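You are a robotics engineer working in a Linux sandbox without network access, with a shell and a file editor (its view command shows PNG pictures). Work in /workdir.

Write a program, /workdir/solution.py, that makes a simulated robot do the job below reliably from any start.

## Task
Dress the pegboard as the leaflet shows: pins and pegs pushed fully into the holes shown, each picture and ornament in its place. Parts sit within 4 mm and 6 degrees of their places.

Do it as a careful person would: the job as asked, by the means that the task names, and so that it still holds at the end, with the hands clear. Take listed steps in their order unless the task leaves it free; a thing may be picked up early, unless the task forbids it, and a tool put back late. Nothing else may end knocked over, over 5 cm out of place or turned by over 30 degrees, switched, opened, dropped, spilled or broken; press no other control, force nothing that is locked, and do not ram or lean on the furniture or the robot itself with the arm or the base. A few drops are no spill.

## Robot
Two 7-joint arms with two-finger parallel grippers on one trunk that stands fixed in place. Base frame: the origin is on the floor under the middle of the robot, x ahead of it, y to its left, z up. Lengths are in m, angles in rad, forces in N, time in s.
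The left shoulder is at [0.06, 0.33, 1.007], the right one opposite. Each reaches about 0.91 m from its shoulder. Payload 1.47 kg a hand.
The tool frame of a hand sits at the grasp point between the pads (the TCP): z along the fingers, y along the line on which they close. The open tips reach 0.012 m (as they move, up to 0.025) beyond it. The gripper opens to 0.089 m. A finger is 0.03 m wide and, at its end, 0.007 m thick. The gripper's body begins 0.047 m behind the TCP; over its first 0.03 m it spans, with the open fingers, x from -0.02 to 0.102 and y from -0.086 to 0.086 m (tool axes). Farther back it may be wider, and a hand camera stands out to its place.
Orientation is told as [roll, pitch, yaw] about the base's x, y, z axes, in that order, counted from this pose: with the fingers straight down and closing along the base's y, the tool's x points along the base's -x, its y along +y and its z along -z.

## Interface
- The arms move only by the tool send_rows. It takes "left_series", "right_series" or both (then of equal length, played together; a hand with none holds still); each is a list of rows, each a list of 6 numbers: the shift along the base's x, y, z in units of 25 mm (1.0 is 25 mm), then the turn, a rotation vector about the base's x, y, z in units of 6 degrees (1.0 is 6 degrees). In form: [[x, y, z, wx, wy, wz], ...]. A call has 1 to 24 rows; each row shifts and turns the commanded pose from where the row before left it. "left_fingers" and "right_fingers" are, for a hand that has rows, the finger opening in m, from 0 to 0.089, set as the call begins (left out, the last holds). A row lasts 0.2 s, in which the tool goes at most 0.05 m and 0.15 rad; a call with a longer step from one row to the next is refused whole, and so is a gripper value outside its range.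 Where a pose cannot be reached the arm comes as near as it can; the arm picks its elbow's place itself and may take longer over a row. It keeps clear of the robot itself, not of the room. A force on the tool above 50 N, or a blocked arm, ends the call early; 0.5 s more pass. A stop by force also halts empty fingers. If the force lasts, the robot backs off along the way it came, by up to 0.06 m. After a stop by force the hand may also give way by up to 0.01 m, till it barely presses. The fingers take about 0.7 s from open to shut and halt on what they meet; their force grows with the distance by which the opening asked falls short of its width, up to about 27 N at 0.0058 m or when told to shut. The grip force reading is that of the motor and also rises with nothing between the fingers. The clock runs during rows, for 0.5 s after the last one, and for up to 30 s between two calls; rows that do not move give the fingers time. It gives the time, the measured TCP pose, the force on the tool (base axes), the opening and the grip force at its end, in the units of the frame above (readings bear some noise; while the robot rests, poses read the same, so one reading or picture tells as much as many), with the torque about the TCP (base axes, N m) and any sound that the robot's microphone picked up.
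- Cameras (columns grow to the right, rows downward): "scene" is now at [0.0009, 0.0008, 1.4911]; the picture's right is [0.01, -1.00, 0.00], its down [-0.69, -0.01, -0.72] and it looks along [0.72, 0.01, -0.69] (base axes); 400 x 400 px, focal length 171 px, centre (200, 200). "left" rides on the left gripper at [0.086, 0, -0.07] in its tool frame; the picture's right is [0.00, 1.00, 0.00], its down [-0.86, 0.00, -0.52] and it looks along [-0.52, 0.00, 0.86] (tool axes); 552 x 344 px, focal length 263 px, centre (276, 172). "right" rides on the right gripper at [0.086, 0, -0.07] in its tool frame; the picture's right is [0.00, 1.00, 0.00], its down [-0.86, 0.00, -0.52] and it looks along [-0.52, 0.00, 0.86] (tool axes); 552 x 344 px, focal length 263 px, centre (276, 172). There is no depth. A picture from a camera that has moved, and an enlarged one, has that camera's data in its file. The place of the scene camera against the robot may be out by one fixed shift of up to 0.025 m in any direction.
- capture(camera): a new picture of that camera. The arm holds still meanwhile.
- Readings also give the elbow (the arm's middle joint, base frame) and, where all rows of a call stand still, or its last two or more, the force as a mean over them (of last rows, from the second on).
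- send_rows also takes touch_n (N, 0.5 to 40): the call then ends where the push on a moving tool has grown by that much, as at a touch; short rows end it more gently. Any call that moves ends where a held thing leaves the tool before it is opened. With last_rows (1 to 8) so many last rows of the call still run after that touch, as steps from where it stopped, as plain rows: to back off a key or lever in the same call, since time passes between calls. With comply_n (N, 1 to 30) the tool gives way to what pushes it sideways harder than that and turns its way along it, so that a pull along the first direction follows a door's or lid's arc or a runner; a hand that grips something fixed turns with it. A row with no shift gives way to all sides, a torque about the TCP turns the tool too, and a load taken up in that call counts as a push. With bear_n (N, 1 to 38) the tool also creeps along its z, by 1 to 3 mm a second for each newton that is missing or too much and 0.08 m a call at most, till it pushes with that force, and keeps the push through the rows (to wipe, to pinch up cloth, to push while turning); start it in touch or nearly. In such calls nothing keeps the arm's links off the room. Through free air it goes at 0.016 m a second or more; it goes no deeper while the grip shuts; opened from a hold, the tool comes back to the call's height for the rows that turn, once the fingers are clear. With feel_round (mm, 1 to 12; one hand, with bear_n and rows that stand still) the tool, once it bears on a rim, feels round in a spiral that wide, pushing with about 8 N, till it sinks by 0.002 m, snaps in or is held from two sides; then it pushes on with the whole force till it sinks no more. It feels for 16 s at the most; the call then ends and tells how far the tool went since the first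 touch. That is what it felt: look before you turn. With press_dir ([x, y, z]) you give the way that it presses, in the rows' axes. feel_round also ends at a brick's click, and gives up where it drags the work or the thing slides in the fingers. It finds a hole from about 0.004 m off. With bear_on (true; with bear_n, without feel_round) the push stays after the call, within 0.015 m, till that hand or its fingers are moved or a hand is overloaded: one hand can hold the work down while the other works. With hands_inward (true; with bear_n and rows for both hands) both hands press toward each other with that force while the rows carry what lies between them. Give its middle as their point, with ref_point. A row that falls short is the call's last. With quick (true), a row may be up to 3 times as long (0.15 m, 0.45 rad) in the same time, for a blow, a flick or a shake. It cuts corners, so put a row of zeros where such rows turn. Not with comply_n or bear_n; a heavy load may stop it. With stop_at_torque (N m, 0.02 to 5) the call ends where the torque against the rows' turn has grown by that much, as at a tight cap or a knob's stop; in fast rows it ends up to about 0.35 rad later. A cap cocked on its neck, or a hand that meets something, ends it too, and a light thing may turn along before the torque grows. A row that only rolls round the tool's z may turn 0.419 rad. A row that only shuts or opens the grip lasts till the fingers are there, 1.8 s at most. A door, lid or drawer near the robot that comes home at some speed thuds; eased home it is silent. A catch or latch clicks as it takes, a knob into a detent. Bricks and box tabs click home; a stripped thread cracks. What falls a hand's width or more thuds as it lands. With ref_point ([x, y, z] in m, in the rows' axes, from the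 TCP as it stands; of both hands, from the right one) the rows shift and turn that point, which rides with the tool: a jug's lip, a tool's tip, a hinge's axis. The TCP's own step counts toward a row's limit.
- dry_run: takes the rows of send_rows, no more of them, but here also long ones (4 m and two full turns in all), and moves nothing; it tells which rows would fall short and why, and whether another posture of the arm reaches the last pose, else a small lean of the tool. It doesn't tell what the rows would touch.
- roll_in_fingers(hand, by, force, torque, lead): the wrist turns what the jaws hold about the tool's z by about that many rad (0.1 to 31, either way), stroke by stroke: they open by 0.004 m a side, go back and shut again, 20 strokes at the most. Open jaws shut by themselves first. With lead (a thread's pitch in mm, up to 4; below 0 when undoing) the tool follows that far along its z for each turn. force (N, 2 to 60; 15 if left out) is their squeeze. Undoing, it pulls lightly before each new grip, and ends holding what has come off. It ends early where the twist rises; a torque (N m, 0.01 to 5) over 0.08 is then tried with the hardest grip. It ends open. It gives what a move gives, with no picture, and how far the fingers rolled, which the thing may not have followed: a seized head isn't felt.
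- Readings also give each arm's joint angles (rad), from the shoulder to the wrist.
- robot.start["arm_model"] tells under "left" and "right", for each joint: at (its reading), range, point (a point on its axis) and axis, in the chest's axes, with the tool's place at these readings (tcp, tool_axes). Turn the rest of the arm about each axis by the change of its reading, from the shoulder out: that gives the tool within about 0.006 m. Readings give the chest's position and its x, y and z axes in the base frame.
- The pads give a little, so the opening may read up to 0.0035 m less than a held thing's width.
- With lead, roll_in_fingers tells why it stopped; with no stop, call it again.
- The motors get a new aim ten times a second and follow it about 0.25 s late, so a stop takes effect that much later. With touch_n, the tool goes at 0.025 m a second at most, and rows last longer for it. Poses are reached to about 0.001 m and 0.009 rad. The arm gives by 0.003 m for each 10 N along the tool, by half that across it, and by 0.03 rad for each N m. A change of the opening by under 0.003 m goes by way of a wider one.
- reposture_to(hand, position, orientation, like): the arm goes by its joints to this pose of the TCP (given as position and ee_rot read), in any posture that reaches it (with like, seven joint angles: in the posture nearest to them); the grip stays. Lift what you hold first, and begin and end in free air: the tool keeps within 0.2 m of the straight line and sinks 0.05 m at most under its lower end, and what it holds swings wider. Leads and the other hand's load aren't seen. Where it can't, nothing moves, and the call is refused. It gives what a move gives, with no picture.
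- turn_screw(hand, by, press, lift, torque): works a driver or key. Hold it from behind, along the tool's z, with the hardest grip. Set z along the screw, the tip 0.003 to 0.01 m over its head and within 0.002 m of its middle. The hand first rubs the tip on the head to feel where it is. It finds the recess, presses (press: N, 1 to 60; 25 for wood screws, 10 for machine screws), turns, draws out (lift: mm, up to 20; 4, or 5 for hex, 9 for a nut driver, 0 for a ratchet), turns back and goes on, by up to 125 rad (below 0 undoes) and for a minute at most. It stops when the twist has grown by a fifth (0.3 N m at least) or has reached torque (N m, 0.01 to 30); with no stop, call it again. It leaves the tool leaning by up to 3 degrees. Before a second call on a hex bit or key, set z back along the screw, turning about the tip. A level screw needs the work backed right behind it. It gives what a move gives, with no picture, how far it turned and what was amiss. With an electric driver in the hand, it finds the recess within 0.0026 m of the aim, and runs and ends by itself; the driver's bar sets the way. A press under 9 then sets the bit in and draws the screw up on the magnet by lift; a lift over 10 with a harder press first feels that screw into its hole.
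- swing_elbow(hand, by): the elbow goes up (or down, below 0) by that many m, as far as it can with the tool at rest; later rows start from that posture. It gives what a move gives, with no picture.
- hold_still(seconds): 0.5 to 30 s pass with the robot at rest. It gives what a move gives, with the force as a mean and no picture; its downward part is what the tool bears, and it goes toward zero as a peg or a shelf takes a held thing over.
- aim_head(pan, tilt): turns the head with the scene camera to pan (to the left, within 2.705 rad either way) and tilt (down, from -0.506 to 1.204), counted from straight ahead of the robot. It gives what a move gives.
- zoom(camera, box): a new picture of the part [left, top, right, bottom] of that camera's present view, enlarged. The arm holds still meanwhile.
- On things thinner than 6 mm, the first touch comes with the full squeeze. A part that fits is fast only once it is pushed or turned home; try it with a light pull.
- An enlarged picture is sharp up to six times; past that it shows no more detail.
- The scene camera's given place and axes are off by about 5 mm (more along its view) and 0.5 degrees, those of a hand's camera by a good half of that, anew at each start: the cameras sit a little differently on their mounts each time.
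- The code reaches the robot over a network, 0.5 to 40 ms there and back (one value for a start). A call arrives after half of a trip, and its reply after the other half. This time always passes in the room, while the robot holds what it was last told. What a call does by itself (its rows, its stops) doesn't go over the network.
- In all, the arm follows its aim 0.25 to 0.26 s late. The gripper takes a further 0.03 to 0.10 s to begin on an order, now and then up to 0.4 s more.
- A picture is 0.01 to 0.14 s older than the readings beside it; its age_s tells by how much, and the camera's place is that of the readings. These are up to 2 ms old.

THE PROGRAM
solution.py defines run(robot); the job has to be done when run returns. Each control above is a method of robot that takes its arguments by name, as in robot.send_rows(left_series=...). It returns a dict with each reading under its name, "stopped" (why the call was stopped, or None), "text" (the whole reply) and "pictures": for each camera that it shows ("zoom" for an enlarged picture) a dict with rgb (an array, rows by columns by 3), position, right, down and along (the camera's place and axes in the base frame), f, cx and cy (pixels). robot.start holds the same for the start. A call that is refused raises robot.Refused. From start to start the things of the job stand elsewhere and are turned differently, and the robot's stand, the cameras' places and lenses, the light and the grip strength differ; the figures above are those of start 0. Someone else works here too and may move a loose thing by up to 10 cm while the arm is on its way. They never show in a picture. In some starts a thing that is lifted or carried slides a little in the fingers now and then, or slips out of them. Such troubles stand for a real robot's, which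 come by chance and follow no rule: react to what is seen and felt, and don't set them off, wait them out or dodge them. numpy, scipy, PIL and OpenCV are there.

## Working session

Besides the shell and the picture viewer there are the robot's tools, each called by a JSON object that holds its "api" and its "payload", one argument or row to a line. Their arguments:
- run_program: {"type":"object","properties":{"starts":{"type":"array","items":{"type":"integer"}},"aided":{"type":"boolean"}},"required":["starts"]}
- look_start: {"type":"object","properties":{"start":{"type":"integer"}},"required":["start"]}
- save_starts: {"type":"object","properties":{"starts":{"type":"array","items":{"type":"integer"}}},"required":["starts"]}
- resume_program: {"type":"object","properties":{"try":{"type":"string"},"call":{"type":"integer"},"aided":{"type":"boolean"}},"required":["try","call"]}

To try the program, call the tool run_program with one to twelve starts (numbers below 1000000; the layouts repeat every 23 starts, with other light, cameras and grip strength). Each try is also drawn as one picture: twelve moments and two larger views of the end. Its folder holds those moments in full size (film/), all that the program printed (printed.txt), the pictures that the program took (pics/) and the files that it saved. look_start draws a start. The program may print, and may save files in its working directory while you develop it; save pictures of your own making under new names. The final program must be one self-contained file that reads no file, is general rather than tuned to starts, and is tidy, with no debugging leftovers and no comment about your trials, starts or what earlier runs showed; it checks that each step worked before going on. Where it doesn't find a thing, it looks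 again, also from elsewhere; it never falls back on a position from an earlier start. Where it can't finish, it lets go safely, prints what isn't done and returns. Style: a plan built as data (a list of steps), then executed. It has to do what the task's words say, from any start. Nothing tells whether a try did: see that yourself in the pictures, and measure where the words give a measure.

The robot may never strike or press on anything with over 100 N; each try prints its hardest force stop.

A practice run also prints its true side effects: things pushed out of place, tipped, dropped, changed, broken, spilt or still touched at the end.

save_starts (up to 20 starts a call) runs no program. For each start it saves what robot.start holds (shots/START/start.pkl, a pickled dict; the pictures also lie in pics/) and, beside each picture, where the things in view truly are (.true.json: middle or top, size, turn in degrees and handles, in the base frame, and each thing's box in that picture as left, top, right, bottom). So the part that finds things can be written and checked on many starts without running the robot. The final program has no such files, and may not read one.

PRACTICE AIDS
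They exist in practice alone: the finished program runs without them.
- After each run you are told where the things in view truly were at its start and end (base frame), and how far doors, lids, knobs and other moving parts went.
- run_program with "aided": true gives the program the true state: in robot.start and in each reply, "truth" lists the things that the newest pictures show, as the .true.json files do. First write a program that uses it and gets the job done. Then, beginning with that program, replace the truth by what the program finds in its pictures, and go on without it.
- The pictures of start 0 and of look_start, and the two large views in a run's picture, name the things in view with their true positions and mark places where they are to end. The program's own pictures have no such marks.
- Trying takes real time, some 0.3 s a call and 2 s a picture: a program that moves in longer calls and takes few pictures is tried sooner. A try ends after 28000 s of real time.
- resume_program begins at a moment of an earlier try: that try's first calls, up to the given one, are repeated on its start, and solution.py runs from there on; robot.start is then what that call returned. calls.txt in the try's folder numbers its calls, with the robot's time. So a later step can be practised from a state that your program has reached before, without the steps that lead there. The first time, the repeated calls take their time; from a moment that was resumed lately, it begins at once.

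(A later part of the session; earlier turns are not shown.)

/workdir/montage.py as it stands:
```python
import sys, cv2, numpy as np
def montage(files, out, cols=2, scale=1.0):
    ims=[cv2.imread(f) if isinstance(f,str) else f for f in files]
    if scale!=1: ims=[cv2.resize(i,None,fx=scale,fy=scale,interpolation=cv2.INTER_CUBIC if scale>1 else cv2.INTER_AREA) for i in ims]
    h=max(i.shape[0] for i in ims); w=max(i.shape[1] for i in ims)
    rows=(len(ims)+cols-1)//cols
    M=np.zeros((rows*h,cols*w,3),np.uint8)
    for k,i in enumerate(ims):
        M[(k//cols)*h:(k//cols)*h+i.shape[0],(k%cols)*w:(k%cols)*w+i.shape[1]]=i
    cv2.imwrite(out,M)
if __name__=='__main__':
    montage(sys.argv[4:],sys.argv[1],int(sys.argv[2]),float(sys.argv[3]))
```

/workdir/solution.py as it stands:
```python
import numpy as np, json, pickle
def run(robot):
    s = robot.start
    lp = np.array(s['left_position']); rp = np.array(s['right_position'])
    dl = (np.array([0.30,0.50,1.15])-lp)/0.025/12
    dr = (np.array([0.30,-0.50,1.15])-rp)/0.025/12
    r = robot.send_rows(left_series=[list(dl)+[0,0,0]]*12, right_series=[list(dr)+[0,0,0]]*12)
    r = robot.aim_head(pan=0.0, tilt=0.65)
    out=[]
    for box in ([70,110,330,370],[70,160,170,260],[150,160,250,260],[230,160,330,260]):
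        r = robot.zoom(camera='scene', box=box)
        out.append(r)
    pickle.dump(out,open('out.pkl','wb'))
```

{"api": "run_program", "payload": {
  "starts": [1,2,3,4,5,6,7,8,9,10,11],
  "aided": true
}}

```text
start 1: the program ran to its end; ended at 5 s after 6 calls; force stops 0; side effects: none; picture: runs/004_start1/film.png
truly, at the start (base frame, m): black shelf peg middle [0.612, -0.313, 0.794], turned -90.0 degrees; black shelf peg middle [0.612, -0.361, 0.794], turned -90.0 degrees; black shelf peg middle [0.612, -0.409, 0.794], turned -90.0 degrees; black shelf peg middle [0.612, -0.457, 0.794], turned -90.0 degrees; little oak shelf middle [0.552, -0.158, 0.749], turned -88.0 degrees; little oak shelf middle [0.739, -0.064, 0.749], turned -79.0 degrees; brass picture pin middle [0.716, -0.384, 0.766], turned 112.0 degrees; black-framed fern miniature middle [0.591, 0.276, 0.748], turned -91.0 degrees; brass picture pin middle [0.525, 0.002, 0.766], turned -135.0 degrees; gold-framed house miniature middle [0.587, 0.074, 0.748], turned -91.0 degrees; brass picture pin middle [0.75, -0.188, 0.766], turned 77.0 degrees; white-framed pear miniature middle [0.613, -0.016, 0.748], turned -97.0 degrees; brass picture pin middle [0.53, -0.357, 0.766], turned -5.0 degrees; red-framed boat miniature middle [0.659, 0.361, 0.748], turned -89.0 degrees; brass picture pin middle [0.529, -0.455, 0.766], turned -136.0 degrees; green-framed poppy miniature middle [0.581, 0.189, 0.748], turned -88.0 degrees
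truly, at the end (base frame, m): black shelf peg middle [0.612, -0.313, 0.794], turned -90.0 degrees; black shelf peg middle [0.612, -0.361, 0.794], turned -90.0 degrees; black shelf peg middle [0.612, -0.409, 0.794], turned -90.0 degrees; black shelf peg middle [0.612, -0.457, 0.794], turned -90.0 degrees; little oak shelf middle [0.552, -0.158, 0.749], turned -88.0 degrees; little oak shelf middle [0.739, -0.064, 0.749], turned -79.0 degrees; brass picture pin middle [0.716, -0.384, 0.766], turned 112.0 degrees; black-framed fern miniature middle [0.591, 0.276, 0.748], turned -91.0 degrees; brass picture pin middle [0.525, 0.002, 0.766], turned -135.0 degrees; gold-framed house miniature middle [0.587, 0.074, 0.748], turned -91.0 degrees; brass picture pin middle [0.75, -0.188, 0.766], turned 77.0 degrees; white-framed pear miniature middle [0.613, -0.016, 0.748], turned -97.0 degrees; brass picture pin middle [0.53, -0.357, 0.766], turned -5.0 degrees; red-framed boat miniature middle [0.659, 0.361, 0.748], turned -89.0 degrees; brass picture pin middle [0.529, -0.455, 0.766], turned -136.0 degrees; green-framed poppy miniature middle [0.581, 0.189, 0.748], turned -88.0 degrees

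start 2: the program ran to its end; ended at 4 s after 6 calls; force stops 0; side effects: none; picture: runs/004_start2/film.png
truly, at the start (base frame, m): black shelf peg middle [0.592, -0.298, 0.794], turned -87.0 degrees; black shelf peg middle [0.595, -0.346, 0.794], turned -87.0 degrees; black shelf peg middle [0.597, -0.394, 0.794], turned -87.0 degrees; black shelf peg middle [0.6, -0.441, 0.794], turned -87.0 degrees; little oak shelf middle [0.579, -0.147, 0.749], turned -88.0 degrees; little oak shelf middle [0.662, -0.138, 0.749], turned -86.0 degrees; brass picture pin middle [0.727, -0.199, 0.766], turned -90.0 degrees; black-framed fern miniature middle [0.603, 0.26, 0.748], turned -95.0 degrees; brass picture pin middle [0.561, -0.513, 0.766], turned -174.0 degrees; gold-framed house miniature middle [0.581, 0.099, 0.748], turned -87.0 degrees; brass picture pin middle [0.663, -0.314, 0.748], turned -1.0 degrees; white-framed pear miniature middle [0.576, 0.02, 0.748], turned -92.0 degrees; brass picture pin middle [0.761, -0.314, 0.748], turned -179.0 degrees; red-framed boat miniature middle [0.598, 0.359, 0.748], turned -108.0 degrees; brass picture pin middle [0.65, -0.328, 0.766], turned 112.0 degrees; green-framed poppy miniature middle [0.601, 0.175, 0.748], turned -90.0 degrees
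truly, at the end (base frame, m): black shelf peg middle [0.592, -0.298, 0.794], turned -87.0 degrees; black shelf peg middle [0.595, -0.346, 0.794], turned -87.0 degrees; black shelf peg middle [0.597, -0.394, 0.794], turned -87.0 degrees; black shelf peg middle [0.6, -0.441, 0.794], turned -87.0 degrees; little oak shelf middle [0.579, -0.147, 0.749], turned -88.0 degrees; little oak shelf middle [0.662, -0.138, 0.749], turned -86.0 degrees; brass picture pin middle [0.727, -0.199, 0.766], turned -90.0 degrees; black-framed fern miniature middle [0.603, 0.26, 0.748], turned -95.0 degrees; brass picture pin middle [0.561, -0.513, 0.766], turned -174.0 degrees; gold-framed house miniature middle [0.581, 0.099, 0.748], turned -87.0 degrees; brass picture pin middle [0.663, -0.314, 0.748], turned -1.0 degrees; white-framed pear miniature middle [0.576, 0.02, 0.748], turned -92.0 degrees; brass picture pin middle [0.761, -0.314, 0.748], turned -179.0 degrees; red-framed boat miniature middle [0.598, 0.359, 0.748], turned -108.0 degrees; brass picture pin middle [0.65, -0.328, 0.766], turned 112.0 degrees; green-framed poppy miniature middle [0.601, 0.175, 0.748], turned -90.0 degrees

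start 3: the program ran to its end; ended at 4 s after 6 calls; force stops 0; side effects: none; picture: runs/004_start3/film.png
truly, at the start (base frame, m): black shelf peg middle [0.612, -0.113, 0.794], turned -90.0 degrees; black shelf peg middle [0.612, -0.161, 0.794], turned -90.0 degrees; black shelf peg middle [0.612, -0.209, 0.794], turned -90.0 degrees; black shelf peg middle [0.612, -0.257, 0.794], turned -90.0 degrees; little oak shelf middle [0.573, 0.064, 0.749], turned -80.0 degrees; little oak shelf middle [0.674, 0.073, 0.749], turned -87.0 degrees; brass picture pin middle [0.752, 0.139, 0.766], turned -97.0 degrees; black-framed fern miniature middle [0.627, 0.474, 0.748], turned -89.0 degrees; brass picture pin middle [0.609, -0.344, 0.766], turned -25.0 degrees; gold-framed house miniature middle [0.594, 0.29, 0.748], turned -93.0 degrees; brass picture pin middle [0.516, -0.211, 0.766], turned 78.0 degrees; white-framed pear miniature middle [0.576, 0.208, 0.748], turned -92.0 degrees; brass picture pin middle [0.726, -0.051, 0.772], turned -1.0 degrees; red-framed boat miniature middle [0.581, 0.572, 0.748], turned -103.0 degrees; brass picture pin middle [0.747, -0.195, 0.766], turned -132.0 degrees; green-framed poppy miniature middle [0.622, 0.389, 0.748], turned -92.0 degrees
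truly, at the end (base frame, m): black shelf peg middle [0.612, -0.113, 0.794], turned -90.0 degrees; black shelf peg middle [0.612, -0.161, 0.794], turned -90.0 degrees; black shelf peg middle [0.612, -0.209, 0.794], turned -90.0 degrees; black shelf peg middle [0.612, -0.257, 0.794], turned -90.0 degrees; little oak shelf middle [0.573, 0.064, 0.749], turned -80.0 degrees; little oak shelf middle [0.674, 0.073, 0.749], turned -87.0 degrees; brass picture pin middle [0.752, 0.139, 0.766], turned -97.0 degrees; black-framed fern miniature middle [0.627, 0.474, 0.748], turned -89.0 degrees; brass picture pin middle [0.609, -0.344, 0.766], turned -25.0 degrees; gold-framed house miniature middle [0.594, 0.29, 0.748], turned -93.0 degrees; brass picture pin middle [0.516, -0.211, 0.766], turned 78.0 degrees; white-framed pear miniature middle [0.576, 0.208, 0.748], turned -92.0 degrees; brass picture pin middle [0.726, -0.051, 0.772], turned -1.0 degrees; red-framed boat miniature middle [0.581, 0.572, 0.748], turned -103.0 degrees; green-framed poppy miniature middle [0.622, 0.389, 0.748], turned -92.0 degrees; little blue vase middle [0.716, 0.376, 0.77], turned 76.0 degrees

start 4: the program ran to its end; ended at 5 s after 6 calls; force stops 0; side effects: none; picture: runs/004_start4/film.png
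truly, at the start (base frame, m): black shelf peg middle [0.632, -0.306, 0.794], turned -88.0 degrees; black shelf peg middle [0.634, -0.354, 0.794], turned -88.0 degrees; black shelf peg middle [0.636, -0.402, 0.794], turned -88.0 degrees; black shelf peg middle [0.638, -0.45, 0.794], turned -88.0 degrees; little oak shelf middle [0.589, -0.13, 0.749], turned -90.0 degrees; little oak shelf middle [0.667, -0.129, 0.749], turned -91.0 degrees; brass picture pin middle [0.659, -0.007, 0.766], turned 176.0 degrees; black-framed fern miniature middle [0.627, 0.268, 0.748], turned -89.0 degrees; brass picture pin middle [0.691, -0.431, 0.766], turned 46.0 degrees; gold-framed house miniature middle [0.592, 0.086, 0.748], turned -102.0 degrees; brass picture pin middle [0.757, -0.198, 0.766], turned 43.0 degrees; white-framed pear miniature middle [0.705, 0.047, 0.748], turned -86.0 degrees; brass picture pin middle [0.604, -0.533, 0.766], turned 39.0 degrees; red-framed boat miniature middle [0.582, 0.343, 0.748], turned -89.0 degrees; brass picture pin middle [0.704, -0.317, 0.766], turned -11.0 degrees; green-framed poppy miniature middle [0.614, 0.179, 0.748], turned -80.0 degrees
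truly, at the end (base frame, m): black shelf peg middle [0.632, -0.306, 0.794], turned -88.0 degrees; black shelf peg middle [0.634, -0.354, 0.794], turned -88.0 degrees; black shelf peg middle [0.636, -0.402, 0.794], turned -88.0 degrees; black shelf peg middle [0.638, -0.45, 0.794], turned -88.0 degrees; little oak shelf middle [0.589, -0.13, 0.749], turned -90.0 degrees; little oak shelf middle [0.667, -0.129, 0.749], turned -91.0 degrees; brass picture pin middle [0.659, -0.007, 0.766], turned 176.0 degrees; black-framed fern miniature middle [0.627, 0.268, 0.748], turned -89.0 degrees; brass picture pin middle [0.691, -0.431, 0.766], turned 46.0 degrees; gold-framed house miniature middle [0.592, 0.086, 0.748], turned -102.0 degrees; brass picture pin middle [0.757, -0.198, 0.766], turned 43.0 degrees; white-framed pear miniature middle [0.705, 0.047, 0.748], turned -86.0 degrees; brass picture pin middle [0.604, -0.533, 0.766], turned 39.0 degrees; red-framed boat miniature middle [0.582, 0.343, 0.748], turned -89.0 degrees; brass picture pin middle [0.704, -0.317, 0.766], turned -11.0 degrees; green-framed poppy miniature middle [0.614, 0.179, 0.748], turned -80.0 degrees

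start 5: the program ran to its end; ended at 4 s after 6 calls; force stops 0; side effects: none; picture: runs/004_start5/film.png
truly, at the start (base frame, m): black shelf peg middle [0.583, -0.118, 0.794], turned -90.0 degrees; black shelf peg middle [0.583, -0.166, 0.794], turned -90.0 degrees; black shelf peg middle [0.583, -0.214, 0.794], turned -90.0 degrees; black shelf peg middle [0.583, -0.262, 0.794], turned -90.0 degrees; little oak shelf middle [0.568, 0.066, 0.749], turned 93.0 degrees; little oak shelf middle [0.712, 0.165, 0.749], turned 82.0 degrees; brass picture pin middle [0.616, -0.049, 0.766], turned 65.0 degrees; black-framed fern miniature middle [0.647, 0.466, 0.748], turned -91.0 degrees; brass picture pin middle [0.762, -0.232, 0.766], turned 16.0 degrees; gold-framed house miniature middle [0.589, 0.286, 0.748], turned -102.0 degrees; brass picture pin middle [0.656, -0.09, 0.766], turned 76.0 degrees; white-framed pear miniature middle [0.582, 0.201, 0.748], turned -91.0 degrees; brass picture pin middle [0.709, -0.255, 0.766], turned 177.0 degrees; red-framed boat miniature middle [0.599, 0.589, 0.748], turned -80.0 degrees; brass picture pin middle [0.671, -0.003, 0.766], turned -177.0 degrees; green-framed poppy miniature middle [0.58, 0.38, 0.748], turned -97.0 degrees
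truly, at the end (base frame, m): black shelf peg middle [0.583, -0.118, 0.794], turned -90.0 degrees; black shelf peg middle [0.583, -0.166, 0.794], turned -90.0 degrees; black shelf peg middle [0.583, -0.214, 0.794], turned -90.0 degrees; black shelf peg middle [0.583, -0.262, 0.794], turned -90.0 degrees; little oak shelf middle [0.568, 0.066, 0.749], turned 93.0 degrees; little oak shelf middle [0.712, 0.165, 0.749], turned 82.0 degrees; brass picture pin middle [0.616, -0.049, 0.766], turned 65.0 degrees; black-framed fern miniature middle [0.647, 0.466, 0.748], turned -91.0 degrees; brass picture pin middle [0.762, -0.232, 0.766], turned 16.0 degrees; gold-framed house miniature middle [0.589, 0.286, 0.748], turned -102.0 degrees; brass picture pin middle [0.656, -0.09, 0.766], turned 76.0 degrees; white-framed pear miniature middle [0.582, 0.201, 0.748], turned -91.0 degrees; brass picture pin middle [0.709, -0.255, 0.766], turned 177.0 degrees; red-framed boat miniature middle [0.599, 0.589, 0.748], turned -80.0 degrees; brass picture pin middle [0.671, -0.003, 0.766], turned -177.0 degrees; green-framed poppy miniature middle [0.58, 0.38, 0.748], turned -97.0 degrees

start 6: the program ran to its end; ended at 5 s after 6 calls; force stops 0; side effects: none; picture: runs/004_start6/film.png
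truly, at the start (base frame, m): black shelf peg middle [0.622, -0.282, 0.794], turned -91.0 degrees; black shelf peg middle [0.622, -0.33, 0.794], turned -91.0 degrees; black shelf peg middle [0.621, -0.378, 0.794], turned -91.0 degrees; black shelf peg middle [0.62, -0.426, 0.794], turned -91.0 degrees; little oak shelf middle [0.583, -0.092, 0.749], turned -87.0 degrees; little oak shelf middle [0.731, -0.072, 0.749], turned 76.0 degrees; brass picture pin middle [0.652, 0.087, 0.766], turned 57.0 degrees; black-framed fern miniature middle [0.612, 0.326, 0.748], turned -91.0 degrees; brass picture pin middle [0.646, -0.171, 0.766], turned -99.0 degrees; gold-framed house miniature middle [0.601, 0.137, 0.748], turned -90.0 degrees; brass picture pin middle [0.518, -0.194, 0.766], turned 98.0 degrees; white-framed pear miniature middle [0.593, 0.067, 0.748], turned -90.0 degrees; brass picture pin middle [0.535, -0.463, 0.766], turned 28.0 degrees; red-framed boat miniature middle [0.696, 0.464, 0.748], turned -109.0 degrees; brass picture pin middle [0.732, -0.397, 0.766], turned -127.0 degrees; green-framed poppy miniature middle [0.596, 0.231, 0.748], turned -99.0 degrees
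truly, at the end (base frame, m): black shelf peg middle [0.622, -0.282, 0.794], turned -91.0 degrees; black shelf peg middle [0.622, -0.33, 0.794], turned -91.0 degrees; black shelf peg middle [0.621, -0.378, 0.794], turned -91.0 degrees; black shelf peg middle [0.62, -0.426, 0.794], turned -91.0 degrees; little oak shelf middle [0.583, -0.092, 0.749], turned -87.0 degrees; little oak shelf middle [0.731, -0.072, 0.749], turned 76.0 degrees; brass picture pin middle [0.652, 0.087, 0.766], turned 57.0 degrees; black-framed fern miniature middle [0.612, 0.326, 0.748], turned -91.0 degrees; brass picture pin middle [0.646, -0.171, 0.766], turned -99.0 degrees; gold-framed house miniature middle [0.601, 0.137, 0.748], turned -90.0 degrees; brass picture pin middle [0.518, -0.194, 0.766], turned 98.0 degrees; white-framed pear miniature middle [0.593, 0.067, 0.748], turned -90.0 degrees; brass picture pin middle [0.535, -0.463, 0.766], turned 28.0 degrees; red-framed boat miniature middle [0.696, 0.464, 0.748], turned -109.0 degrees; brass picture pin middle [0.732, -0.397, 0.766], turned -127.0 degrees; green-framed poppy miniature middle [0.596, 0.231, 0.748], turned -99.0 degrees

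start 7: the program ran to its end; ended at 5 s after 6 calls; force stops 0; side effects: none; picture: runs/004_start7/film.png
truly, at the start (base frame, m): black shelf peg middle [0.609, -0.319, 0.794], turned -90.0 degrees; black shelf peg middle [0.609, -0.367, 0.794], turned -90.0 degrees; black shelf peg middle [0.609, -0.415, 0.794], turned -90.0 degrees; black shelf peg middle [0.609, -0.463, 0.794], turned -90.0 degrees; little oak shelf middle [0.588, -0.131, 0.749], turned -93.0 degrees; little oak shelf middle [0.669, -0.132, 0.749], turned -89.0 degrees; brass picture pin middle [0.65, -0.465, 0.766], turned -89.0 degrees; black-framed fern miniature middle [0.579, 0.261, 0.748], turned -95.0 degrees; brass picture pin middle [0.582, -0.514, 0.767], turned -36.0 degrees; gold-framed house miniature middle [0.594, 0.079, 0.748], turned -91.0 degrees; brass picture pin middle [0.518, -0.375, 0.766], turned 127.0 degrees; white-framed pear miniature middle [0.596, 0.003, 0.748], turned -90.0 degrees; brass picture pin middle [0.728, -0.471, 0.766], turned -59.0 degrees; red-framed boat miniature middle [0.652, 0.355, 0.748], turned -96.0 degrees; brass picture pin middle [0.584, -0.258, 0.766], turned -96.0 degrees; green-framed poppy miniature middle [0.706, 0.233, 0.748], turned -94.0 degrees
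truly, at the end (base frame, m): black shelf peg middle [0.609, -0.319, 0.794], turned -90.0 degrees; black shelf peg middle [0.609, -0.367, 0.794], turned -90.0 degrees; black shelf peg middle [0.609, -0.415, 0.794], turned -90.0 degrees; black shelf peg middle [0.609, -0.463, 0.794], turned -90.0 degrees; little oak shelf middle [0.588, -0.131, 0.749], turned -93.0 degrees; little oak shelf middle [0.669, -0.132, 0.749], turned -89.0 degrees; brass picture pin middle [0.65, -0.465, 0.766], turned -89.0 degrees; black-framed fern miniature middle [0.579, 0.261, 0.748], turned -95.0 degrees; brass picture pin middle [0.582, -0.514, 0.767], turned -36.0 degrees; gold-framed house miniature middle [0.594, 0.079, 0.748], turned -91.0 degrees; brass picture pin middle [0.518, -0.375, 0.766], turned 127.0 degrees; white-framed pear miniature middle [0.596, 0.003, 0.748], turned -90.0 degrees; brass picture pin middle [0.728, -0.471, 0.766], turned -59.0 degrees; red-framed boat miniature middle [0.652, 0.355, 0.748], turned -96.0 degrees; brass picture pin middle [0.584, -0.258, 0.766], turned -96.0 degrees; green-framed poppy miniature middle [0.706, 0.233, 0.748], turned -94.0 degrees

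start 8: the program ran to its end; ended at 4 s after 6 calls; force stops 0; side effects: none; picture: runs/004_start8/film.png
truly, at the start (base frame, m): black shelf peg middle [0.627, -0.29, 0.794], turned -88.0 degrees; black shelf peg middle [0.629, -0.338, 0.794], turned -88.0 degrees; black shelf peg middle [0.631, -0.386, 0.794], turned -88.0 degrees; black shelf peg middle [0.632, -0.434, 0.794], turned -88.0 degrees; little oak shelf middle [0.578, -0.14, 0.749], turned -90.0 degrees; little oak shelf middle [0.689, -0.12, 0.749], turned -90.0 degrees; brass picture pin middle [0.637, -0.555, 0.766], turned 32.0 degrees; black-framed fern miniature middle [0.644, 0.258, 0.748], turned -82.0 degrees; brass picture pin middle [0.753, -0.169, 0.766], turned 26.0 degrees; gold-framed house miniature middle [0.587, 0.08, 0.748], turned -91.0 degrees; brass picture pin middle [0.756, -0.42, 0.766], turned -148.0 degrees; white-framed pear miniature middle [0.579, -0.004, 0.748], turned -86.0 degrees; brass picture pin middle [0.513, -0.186, 0.766], turned 99.0 degrees; red-framed boat miniature middle [0.587, 0.356, 0.748], turned -78.0 degrees; brass picture pin middle [0.601, -0.524, 0.766], turned 148.0 degrees; green-framed poppy miniature middle [0.596, 0.173, 0.748], turned -92.0 degrees
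truly, at the end (base frame, m): black shelf peg middle [0.627, -0.29, 0.794], turned -88.0 degrees; black shelf peg middle [0.629, -0.338, 0.794], turned -88.0 degrees; black shelf peg middle [0.631, -0.386, 0.794], turned -88.0 degrees; black shelf peg middle [0.632, -0.434, 0.794], turned -88.0 degrees; little oak shelf middle [0.578, -0.14, 0.749], turned -90.0 degrees; little oak shelf middle [0.689, -0.12, 0.749], turned -90.0 degrees; brass picture pin middle [0.637, -0.555, 0.766], turned 32.0 degrees; black-framed fern miniature middle [0.644, 0.258, 0.748], turned -82.0 degrees; brass picture pin middle [0.753, -0.169, 0.766], turned 26.0 degrees; gold-framed house miniature middle [0.587, 0.08, 0.748], turned -91.0 degrees; brass picture pin middle [0.756, -0.42, 0.766], turned -148.0 degrees; white-framed pear miniature middle [0.579, -0.004, 0.748], turned -86.0 degrees; brass picture pin middle [0.513, -0.186, 0.766], turned 99.0 degrees; red-framed boat miniature middle [0.587, 0.356, 0.748], turned -78.0 degrees; brass picture pin middle [0.601, -0.524, 0.766], turned 148.0 degrees; green-framed poppy miniature middle [0.596, 0.173, 0.748], turned -92.0 degrees

start 9: the program ran to its end; ended at 4 s after 6 calls; force stops 0; side effects: none; picture: runs/004_start9/film.png
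truly, at the start (base frame, m): black shelf peg middle [0.601, -0.036, 0.794], turned -95.0 degrees; black shelf peg middle [0.597, -0.084, 0.794], turned -95.0 degrees; black shelf peg middle [0.593, -0.132, 0.794], turned -95.0 degrees; black shelf peg middle [0.589, -0.179, 0.794], turned -95.0 degrees; little oak shelf middle [0.539, 0.145, 0.749], turned 89.0 degrees; little oak shelf middle [0.767, 0.173, 0.749], turned -86.0 degrees; brass picture pin middle [0.625, 0.079, 0.766], turned -139.0 degrees; black-framed fern miniature middle [0.593, 0.568, 0.748], turned -85.0 degrees; brass picture pin middle [0.598, 0.188, 0.766], turned -138.0 degrees; gold-framed house miniature middle [0.578, 0.381, 0.748], turned -85.0 degrees; brass picture pin middle [0.648, 0.14, 0.766], turned 61.0 degrees; white-framed pear miniature middle [0.607, 0.286, 0.748], turned -85.0 degrees; brass picture pin middle [0.6, -0.259, 0.766], turned -176.0 degrees; red-framed boat miniature middle [0.579, 0.694, 0.748], turned -81.0 degrees; brass picture pin middle [0.713, -0.14, 0.766], turned 5.0 degrees; green-framed poppy miniature middle [0.64, 0.481, 0.748], turned -85.0 degrees
truly, at the end (base frame, m): black shelf peg middle [0.601, -0.036, 0.794], turned -95.0 degrees; black shelf peg middle [0.597, -0.084, 0.794], turned -95.0 degrees; black shelf peg middle [0.593, -0.132, 0.794], turned -95.0 degrees; black shelf peg middle [0.589, -0.179, 0.794], turned -95.0 degrees; little oak shelf middle [0.539, 0.145, 0.749], turned 89.0 degrees; little oak shelf middle [0.767, 0.173, 0.749], turned -86.0 degrees; brass picture pin middle [0.625, 0.079, 0.766], turned -139.0 degrees; black-framed fern miniature middle [0.593, 0.568, 0.748], turned -85.0 degrees; brass picture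 pin middle [0.598, 0.188, 0.766], turned -138.0 degrees; gold-framed house miniature middle [0.578, 0.381, 0.748], turned -85.0 degrees; brass picture pin middle [0.648, 0.14, 0.766], turned 61.0 degrees; white-framed pear miniature middle [0.607, 0.286, 0.748], turned -85.0 degrees; brass picture pin middle [0.6, -0.259, 0.766], turned -176.0 degrees; red-framed boat miniature middle [0.579, 0.694, 0.748], turned -81.0 degrees; brass picture pin middle [0.713, -0.14, 0.766], turned 5.0 degrees; green-framed poppy miniature middle [0.64, 0.481, 0.748], turned -85.0 degrees

start 10: the program ran to its end; ended at 4 s after 6 calls; force stops 0; side effects: none; picture: runs/004_start10/film.png
truly, at the start (base frame, m): black shelf peg middle [0.607, -0.238, 0.794], turned -89.0 degrees; black shelf peg middle [0.608, -0.286, 0.794], turned -89.0 degrees; black shelf peg middle [0.609, -0.334, 0.794], turned -89.0 degrees; black shelf peg middle [0.61, -0.382, 0.794], turned -89.0 degrees; little oak shelf middle [0.577, -0.077, 0.749], turned -89.0 degrees; little oak shelf middle [0.683, -0.035, 0.749], turned -93.0 degrees; brass picture pin middle [0.729, -0.165, 0.772], turned 121.0 degrees; black-framed fern miniature middle [0.619, 0.361, 0.748], turned -92.0 degrees; brass picture pin middle [0.671, -0.242, 0.766], turned 7.0 degrees; gold-framed house miniature middle [0.584, 0.18, 0.748], turned -86.0 degrees; brass picture pin middle [0.713, -0.312, 0.766], turned -20.0 degrees; white-framed pear miniature middle [0.577, 0.089, 0.748], turned -119.0 degrees; brass picture pin middle [0.659, -0.184, 0.766], turned -51.0 degrees; red-framed boat miniature middle [0.69, 0.468, 0.748], turned -89.0 degrees; brass picture pin middle [0.515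, -0.432, 0.766], turned 127.0 degrees; green-framed poppy miniature middle [0.601, 0.285, 0.748], turned -89.0 degrees
truly, at the end (base frame, m): black shelf peg middle [0.607, -0.238, 0.794], turned -89.0 degrees; black shelf peg middle [0.608, -0.286, 0.794], turned -89.0 degrees; black shelf peg middle [0.609, -0.334, 0.794], turned -89.0 degrees; black shelf peg middle [0.61, -0.382, 0.794], turned -89.0 degrees; little oak shelf middle [0.577, -0.077, 0.749], turned -89.0 degrees; little oak shelf middle [0.683, -0.035, 0.749], turned -93.0 degrees; brass picture pin middle [0.729, -0.165, 0.772], turned 121.0 degrees; black-framed fern miniature middle [0.619, 0.361, 0.748], turned -92.0 degrees; brass picture pin middle [0.671, -0.242, 0.766], turned 7.0 degrees; gold-framed house miniature middle [0.584, 0.18, 0.748], turned -86.0 degrees; brass picture pin middle [0.713, -0.312, 0.766], turned -20.0 degrees; white-framed pear miniature middle [0.577, 0.089, 0.748], turned -119.0 degrees; brass picture pin middle [0.659, -0.184, 0.766], turned -51.0 degrees; red-framed boat miniature middle [0.69, 0.468, 0.748], turned -89.0 degrees; brass picture pin middle [0.515, -0.432, 0.766], turned 127.0 degrees; green-framed poppy miniature middle [0.601, 0.285, 0.748], turned -89.0 degrees

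start 11: the program ran to its end; ended at 4 s after 6 calls; force stops 0; side effects: none; picture: runs/004_start11/film.png
truly, at the start (base frame, m): black shelf peg middle [0.633, -0.196, 0.794], turned -92.0 degrees; black shelf peg middle [0.631, -0.244, 0.794], turned -92.0 degrees; black shelf peg middle [0.629, -0.292, 0.794], turned -92.0 degrees; black shelf peg middle [0.627, -0.34, 0.794], turned -92.0 degrees; little oak shelf middle [0.578, -0.04, 0.749], turned -90.0 degrees; little oak shelf middle [0.668, -0.04, 0.749], turned -90.0 degrees; brass picture pin middle [0.528, -0.261, 0.766], turned 118.0 degrees; black-framed fern miniature middle [0.633, 0.359, 0.748], turned -102.0 degrees; brass picture pin middle [0.658, -0.433, 0.766], turned -30.0 degrees; gold-framed house miniature middle [0.6, 0.183, 0.748], turned -79.0 degrees; brass picture pin middle [0.735, -0.098, 0.748], turned 4.0 degrees; white-framed pear miniature middle [0.578, 0.099, 0.748], turned -89.0 degrees; brass picture pin middle [0.526, -0.03, 0.766], turned -141.0 degrees; red-framed boat miniature middle [0.616, 0.46, 0.748], turned -69.0 degrees; brass picture pin middle [0.526, -0.3, 0.766], turned 111.0 degrees; green-framed poppy miniature middle [0.601, 0.275, 0.748], turned -90.0 degrees
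truly, at the end (base frame, m): black shelf peg middle [0.633, -0.196, 0.794], turned -92.0 degrees; black shelf peg middle [0.631, -0.244, 0.794], turned -92.0 degrees; black shelf peg middle [0.629, -0.292, 0.794], turned -92.0 degrees; black shelf peg middle [0.627, -0.34, 0.794], turned -92.0 degrees; little oak shelf middle [0.578, -0.04, 0.749], turned -90.0 degrees; little oak shelf middle [0.668, -0.04, 0.749], turned -90.0 degrees; brass picture pin middle [0.528, -0.261, 0.766], turned 118.0 degrees; black-framed fern miniature middle [0.633, 0.359, 0.748], turned -102.0 degrees; brass picture pin middle [0.658, -0.433, 0.766], turned -30.0 degrees; gold-framed house miniature middle [0.6, 0.183, 0.748], turned -79.0 degrees; brass picture pin middle [0.735, -0.098, 0.748], turned 4.0 degrees; white-framed pear miniature middle [0.578, 0.099, 0.748], turned -89.0 degrees; brass picture pin middle [0.526, -0.03, 0.766], turned -141.0 degrees; red-framed boat miniature middle [0.616, 0.46, 0.748], turned -69.0 degrees; brass picture pin middle [0.526, -0.3, 0.766], turned 111.0 degrees; green-framed poppy miniature middle [0.601, 0.275, 0.748], turned -90.0 degrees
```

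```bash
cd /workdir; ls runs/004_start1 runs/004_start1/pics; python3 - <<'EOF'
import cv2
from montage import montage
ims=[]
for s in range(1,12):
    i=cv2.imread(f'runs/004_start{s}/pics/003_zoom.png')[70:230]
    i=cv2.resize(i,None,fx=1.6,fy=1.6,interpolation=cv2.INTER_CUBIC)
    cv2.putText(i,str(s),(5,20),0,0.7,(0,255,255),2)
    ims.append(i)
montage(ims,'v/a.png',3)
ims=[]
for s in range(1,12):
    i=cv2.imread(f'runs/004_start{s}/pics/004_zoom.png')
    cv2.putText(i,str(s),(5,20),0,0.7,(0,255,255),2)
    ims.append(i)
montage(ims,'v/b.png',4)
EOF
```

```text
runs/004_start1:
calls.txt
film
film.png
out.pkl
pics
printed.txt
solution.py

runs/004_start1/pics:
000_left.json
000_left.png
000_right.json
000_right.png
000_scene.json
000_scene.png
003_zoom.json
003_zoom.png
004_zoom.json
004_zoom.png
005_zoom.json
005_zoom.png
006_zoom.json
006_zoom.png
```

View /workdir/v/a.png

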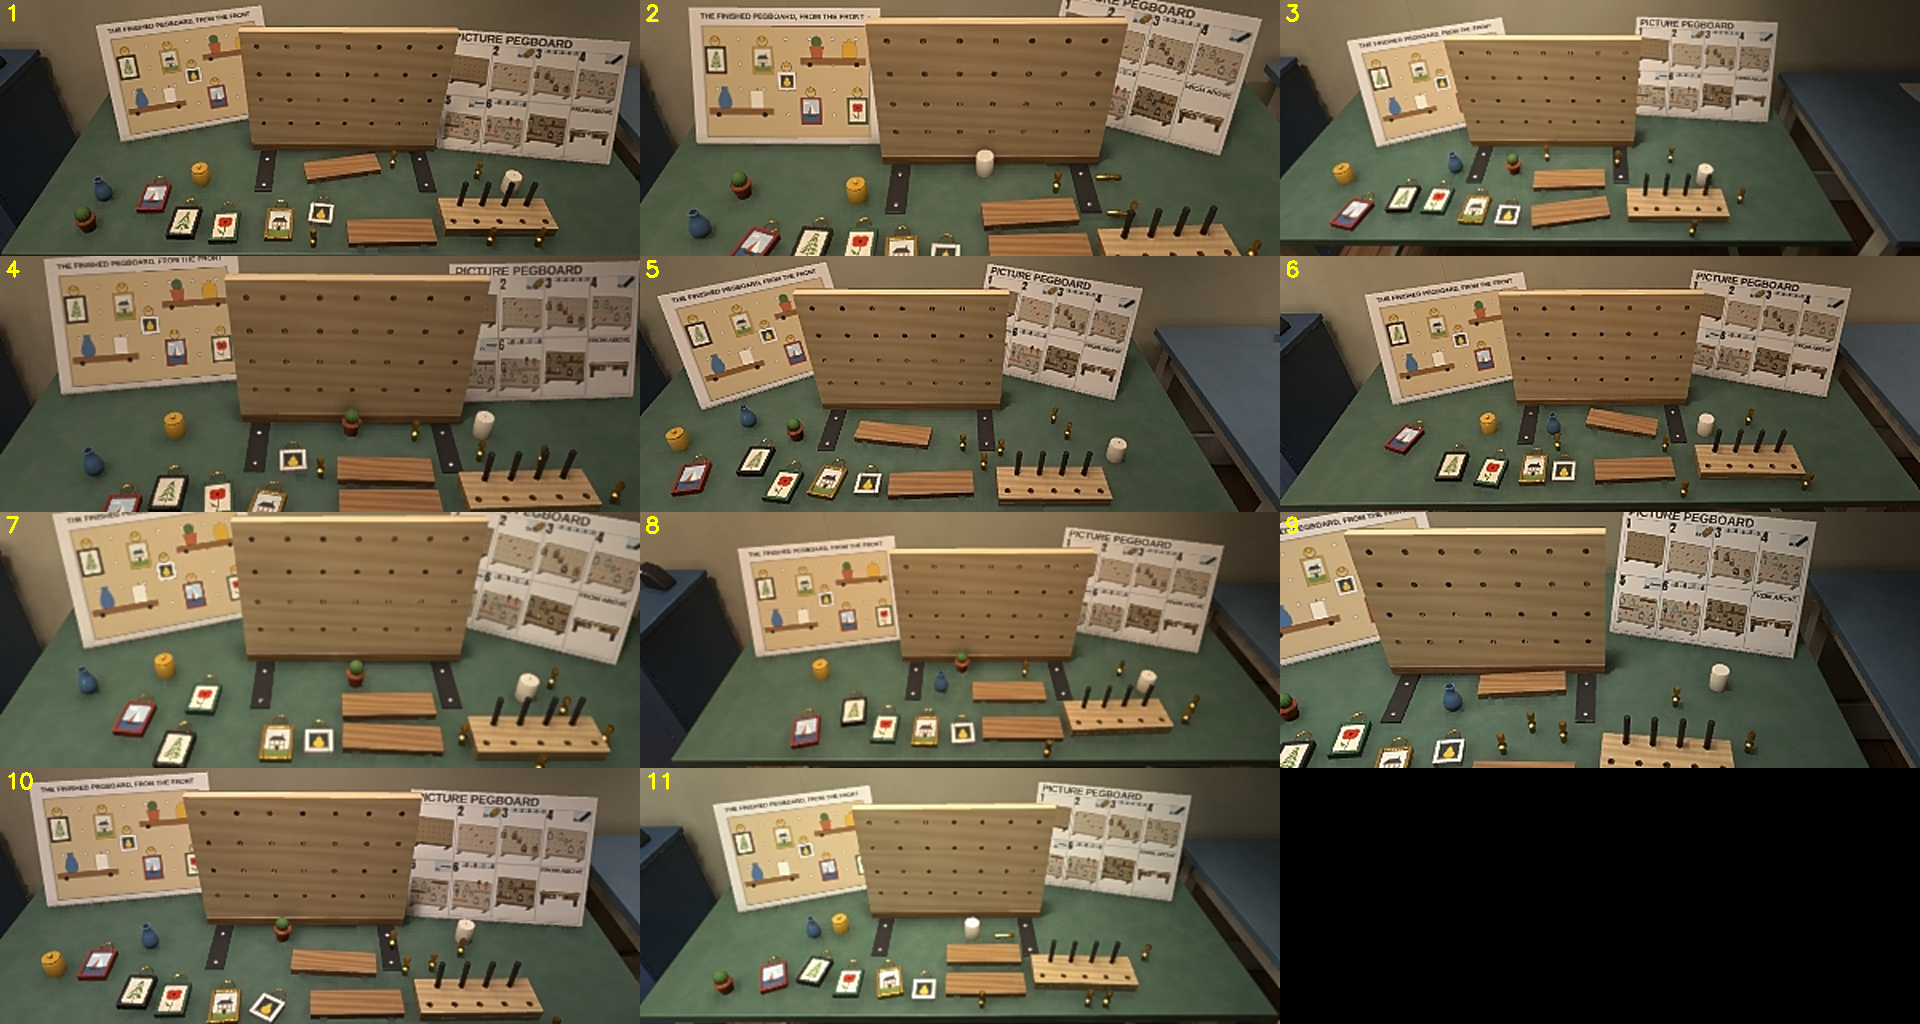

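View /workdir/v/b.png

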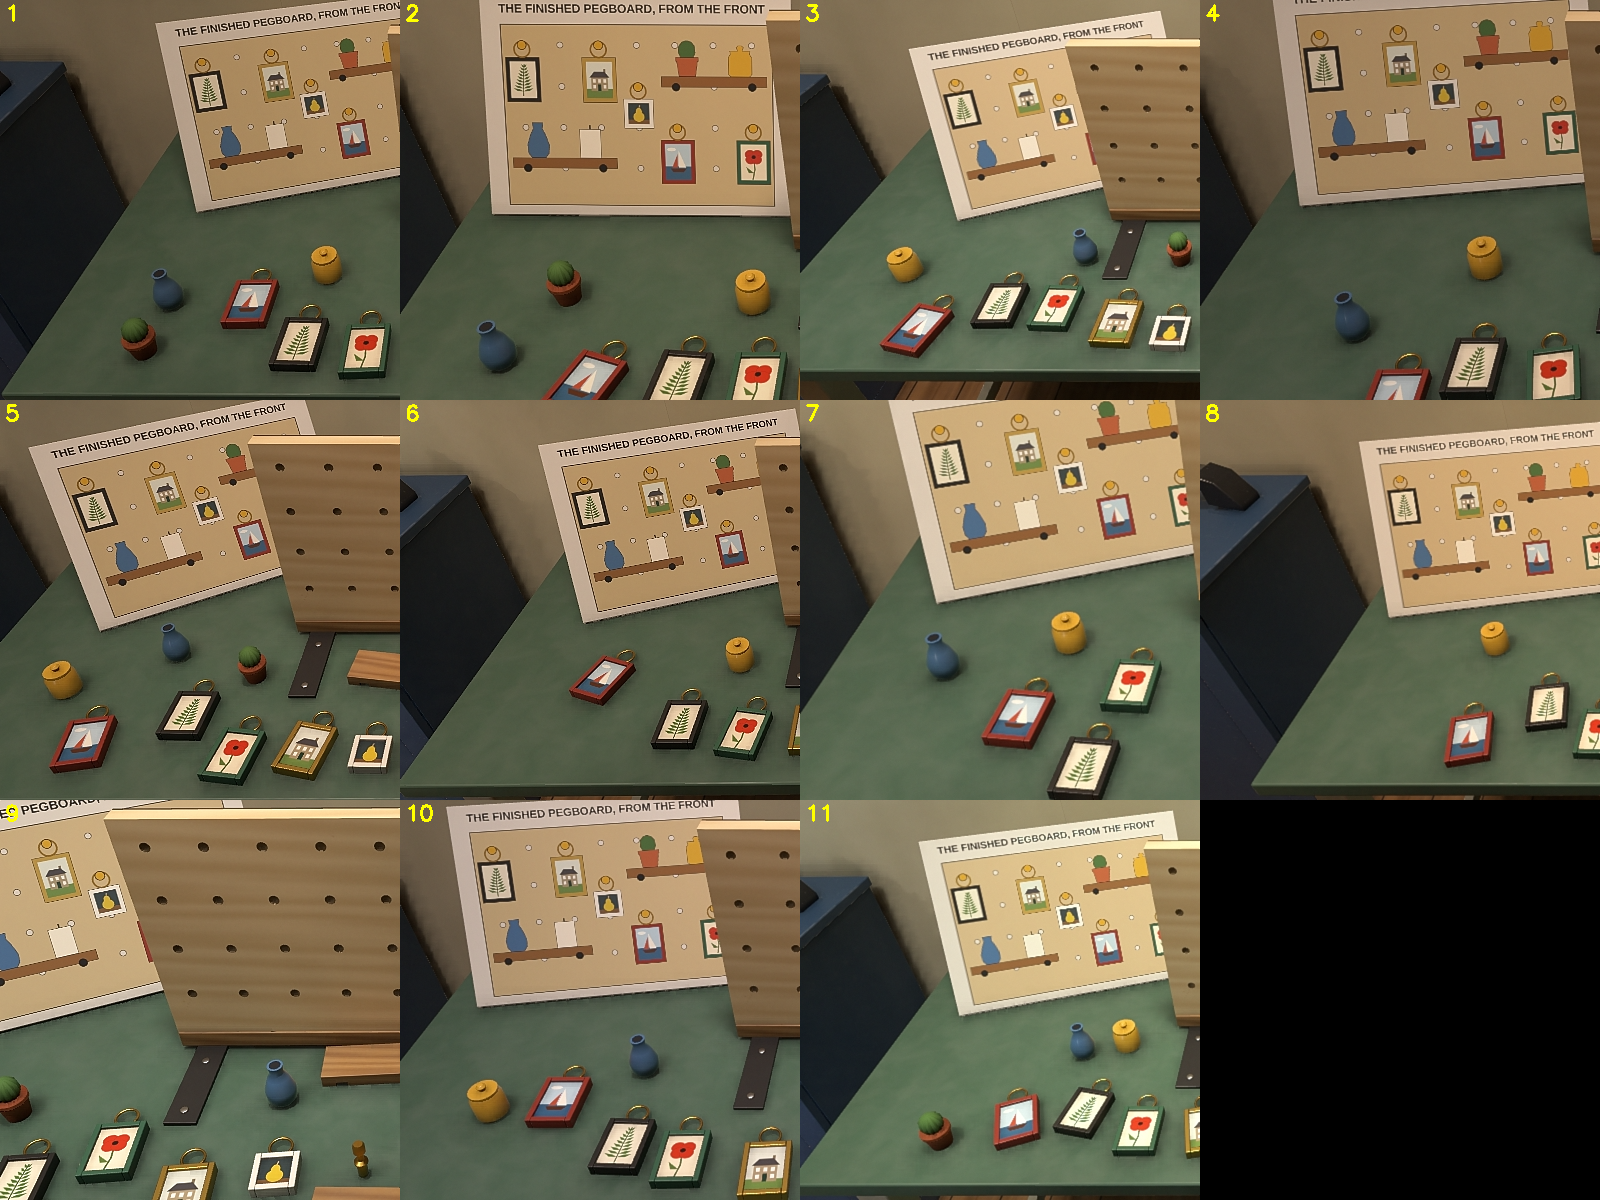

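```bash
cd /workdir; mkdir -p src; cat > src/x_base.py <<'EOF'
import numpy as np, pickle, cv2
from scipy.spatial.transform import Rotation as Rot
R0 = np.diag([-1., 1., -1.])
def rpy(r, p, y): return Rot.from_euler('xyz', [r, p, y]).as_matrix() @ R0
def rpyd(r, p, y): return rpy(*np.radians([r, p, y]))
def to_rpy(R): return Rot.from_matrix(R @ R0).as_euler('xyz')
class X:
    def __init__(s, robot):
        s.robot = robot; s.r = robot.start; s.log = []
    def pose(s, h): return np.array(s.r[h+'_position']), rpy(*s.r[h+'_ee_rot'])
    def rows(s, h, p, R, step=0.04, ang=0.14, n=None):
        p0, Ra = s.pose(h)
        d = np.array(p) - p0; w = Rot.from_matrix(R @ Ra.T).as_rotvec()
        n = n or max(1, int(np.ceil(max(np.linalg.norm(d)/step, np.linalg.norm(w)/ang))))
        return [list(d/n/0.025) + list(np.degrees(w/n)/6)] * n
    def go(s, h, p, R=None, f=None, step=0.04, **kw):
        R = s.pose(h)[1] if R is None else R
        rows = s.rows(h, p, R, step)
        for i in range(0, len(rows), 24):
            a = {h+'_series': rows[i:i+24]}
            if f is not None: a[h+'_fingers'] = f
            s.r = s.robot.send_rows(**a, **kw)
            if s.r['stopped']: print('STOP', s.r['stopped']); break
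        q, Q = s.pose(h)
        print(h, 'err mm', np.round((q-p)*1000, 1), 'deg', round(np.degrees(Rot.from_matrix(R@Q.T).magnitude()), 2), 'q', s.r[h+'_joint angles'], 'F', s.r[h+'_wrist_force'], 'w', s.r[h+'_grip_width'])
    def cap(s, cam, box=None, tag=''):
        r = s.robot.capture(camera=cam) if box is None else s.robot.zoom(camera=cam, box=[float(b) for b in box])
        pic = r['pictures'][cam if box is None else 'zoom']
        s.log.append(dict(cam=cam, tag=tag, pic=pic, read={k: v for k, v in s.r.items() if k != 'pictures'}, truth=r.get('truth')))
        return pic
    def zoom_at(s, cam, pic, P, half, tag=''):
        d = np.array(P) - pic['position']; z = d @ pic['along']
        u = pic['cx'] + pic['f']*(d @ pic['right'])/z; v = pic['cy'] + pic['f']*(d @ pic['down'])/z
        H, W = pic['rgb'].shape[:2]
        hw = pic['f']*half/z; hh = hw*H/W
        u = np.clip(u, hw, W-hw); v = np.clip(v, hh, H-hh)
        return s.cap(cam, [u-hw, v-hh, u+hw, v+hh], tag)
    def save(s): pickle.dump(s.log, open('log.pkl', 'wb'))
EOF
cat src/x_base.py > solution.py; cat >> solution.py <<'EOF'
def run(robot):
    x = X(robot)
    x.go('left', [0.60, 0.50, 0.98], rpyd(0, -45, 0))
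    x.go('right', [0.60, -0.48, 0.98], rpyd(0, -45, 0))
    print(x.r['text'])
    x.cap('left'); x.cap('right')
    for cam in ('left', 'right'):
        for v in (90, 170):
            for u in (150, 276, 400):
                x.cap(cam, [u-80, v-50, u+80, v+50])
    x.save()
EOF
```

```text
(no output)
```

{"api": "run_program", "payload": {
  "starts": [2]
}}

```text
start 2: the program ran to its end; ended at 7 s after 16 calls; force stops 0; side effects: none; picture: runs/005_start2/film.png
truly, at the start (base frame, m): black shelf peg middle [0.592, -0.298, 0.794], turned -87.0 degrees; black shelf peg middle [0.595, -0.346, 0.794], turned -87.0 degrees; black shelf peg middle [0.597, -0.394, 0.794], turned -87.0 degrees; black shelf peg middle [0.6, -0.441, 0.794], turned -87.0 degrees; little oak shelf middle [0.579, -0.147, 0.749], turned -88.0 degrees; little oak shelf middle [0.662, -0.138, 0.749], turned -86.0 degrees; brass picture pin middle [0.727, -0.199, 0.766], turned -90.0 degrees; black-framed fern miniature middle [0.603, 0.26, 0.748], turned -95.0 degrees; brass picture pin middle [0.561, -0.513, 0.766], turned -174.0 degrees; gold-framed house miniature middle [0.581, 0.099, 0.748], turned -87.0 degrees; brass picture pin middle [0.663, -0.314, 0.748], turned -1.0 degrees; white-framed pear miniature middle [0.576, 0.02, 0.748], turned -92.0 degrees; brass picture pin middle [0.761, -0.314, 0.748], turned -179.0 degrees; red-framed boat miniature middle [0.598, 0.359, 0.748], turned -108.0 degrees; brass picture pin middle [0.65, -0.328, 0.766], turned 112.0 degrees; green-framed poppy miniature middle [0.601, 0.175, 0.748], turned -90.0 degrees
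truly, at the end (base frame, m): black shelf peg middle [0.592, -0.298, 0.794], turned -87.0 degrees; black shelf peg middle [0.595, -0.346, 0.794], turned -87.0 degrees; black shelf peg middle [0.597, -0.394, 0.794], turned -87.0 degrees; black shelf peg middle [0.6, -0.441, 0.794], turned -87.0 degrees; little oak shelf middle [0.579, -0.147, 0.749], turned -88.0 degrees; little oak shelf middle [0.662, -0.138, 0.749], turned -86.0 degrees; brass picture pin middle [0.727, -0.199, 0.766], turned -90.0 degrees; black-framed fern miniature middle [0.603, 0.26, 0.748], turned -95.0 degrees; brass picture pin middle [0.561, -0.513, 0.766], turned -174.0 degrees; gold-framed house miniature middle [0.581, 0.099, 0.748], turned -87.0 degrees; white-framed pear miniature middle [0.576, 0.02, 0.748], turned -92.0 degrees; brass picture pin middle [0.761, -0.314, 0.748], turned -179.0 degrees; red-framed boat miniature middle [0.598, 0.359, 0.748], turned -108.0 degrees; brass picture pin middle [0.65, -0.328, 0.766], turned 112.0 degrees; green-framed poppy miniature middle [0.601, 0.175, 0.748], turned -90.0 degrees; little blue vase middle [0.623, 0.473, 0.77], turned 92.0 degrees
left err mm [ 0.3 -0.8  0.6] deg 0.15 q [1.234, -0.463, -1.62, 2.323, -0.74, 0.11, -2.998] F [-0.5, 0.4, -0.6] w 0.0889
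right err mm [-0.1  2.5  1.8] deg 0.23 q [1.262, -0.841, -1.508, 2.264, -1.396, 0.449, -2.529] F [-0.1, 0.3, 0.2] w 0.0889
clock: 6.2
left_position: [0.6004, 0.4992, 0.9809]
left_ee_rot: [0.003, -0.785, -0.003]
left_wrist_force: [0.1, -0.7, 0.4]
left_moment: [0.0, -0.02, -0.02]
left_grip_width: 0.0889
left_gripper_force: 0.1
left_joint angles: [1.234, -0.457, -1.621, 2.325, -0.74, 0.105, -2.997]
left_elbow: [0.0655, 0.4706, 1.2675]
right_position: [0.5999, -0.4775, 0.9818]
right_ee_rot: [0.0, -0.782, 0.002]
right_wrist_force: [-0.1, 0.3, 0.2]
right_moment: [0.03, -0.04, -0.04]
right_grip_width: 0.0889
right_gripper_force: 0.1
right_joint angles: [1.262, -0.841, -1.508, 2.264, -1.396, 0.449, -2.529]
right_elbow: [0.0466, -0.5537, 1.2057]
right joints allow a turn about the tool's z of: [6.283, -0.524]
chest position: [0.0, 0.0002, 1.0072]
chest axes: [[1.0, 0.0, 0.0], [0.0, 1.0, -0.0001], [0.0, 0.0001, 1.0]]
head pan, tilt: [-0.017, 0.756]
```

```bash
cd /workdir; python3 - <<'EOF'
import pickle, cv2, numpy as np
from montage import montage
L=pickle.load(open('runs/005_start2/log.pkl','rb'))
ims=[cv2.rotate(l['pic']['rgb'][:,:,::-1].copy(),cv2.ROTATE_180) for l in L]
montage(ims[:2],'v/a.png',2,1.5)
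EOF
```

```text
(no output)
```

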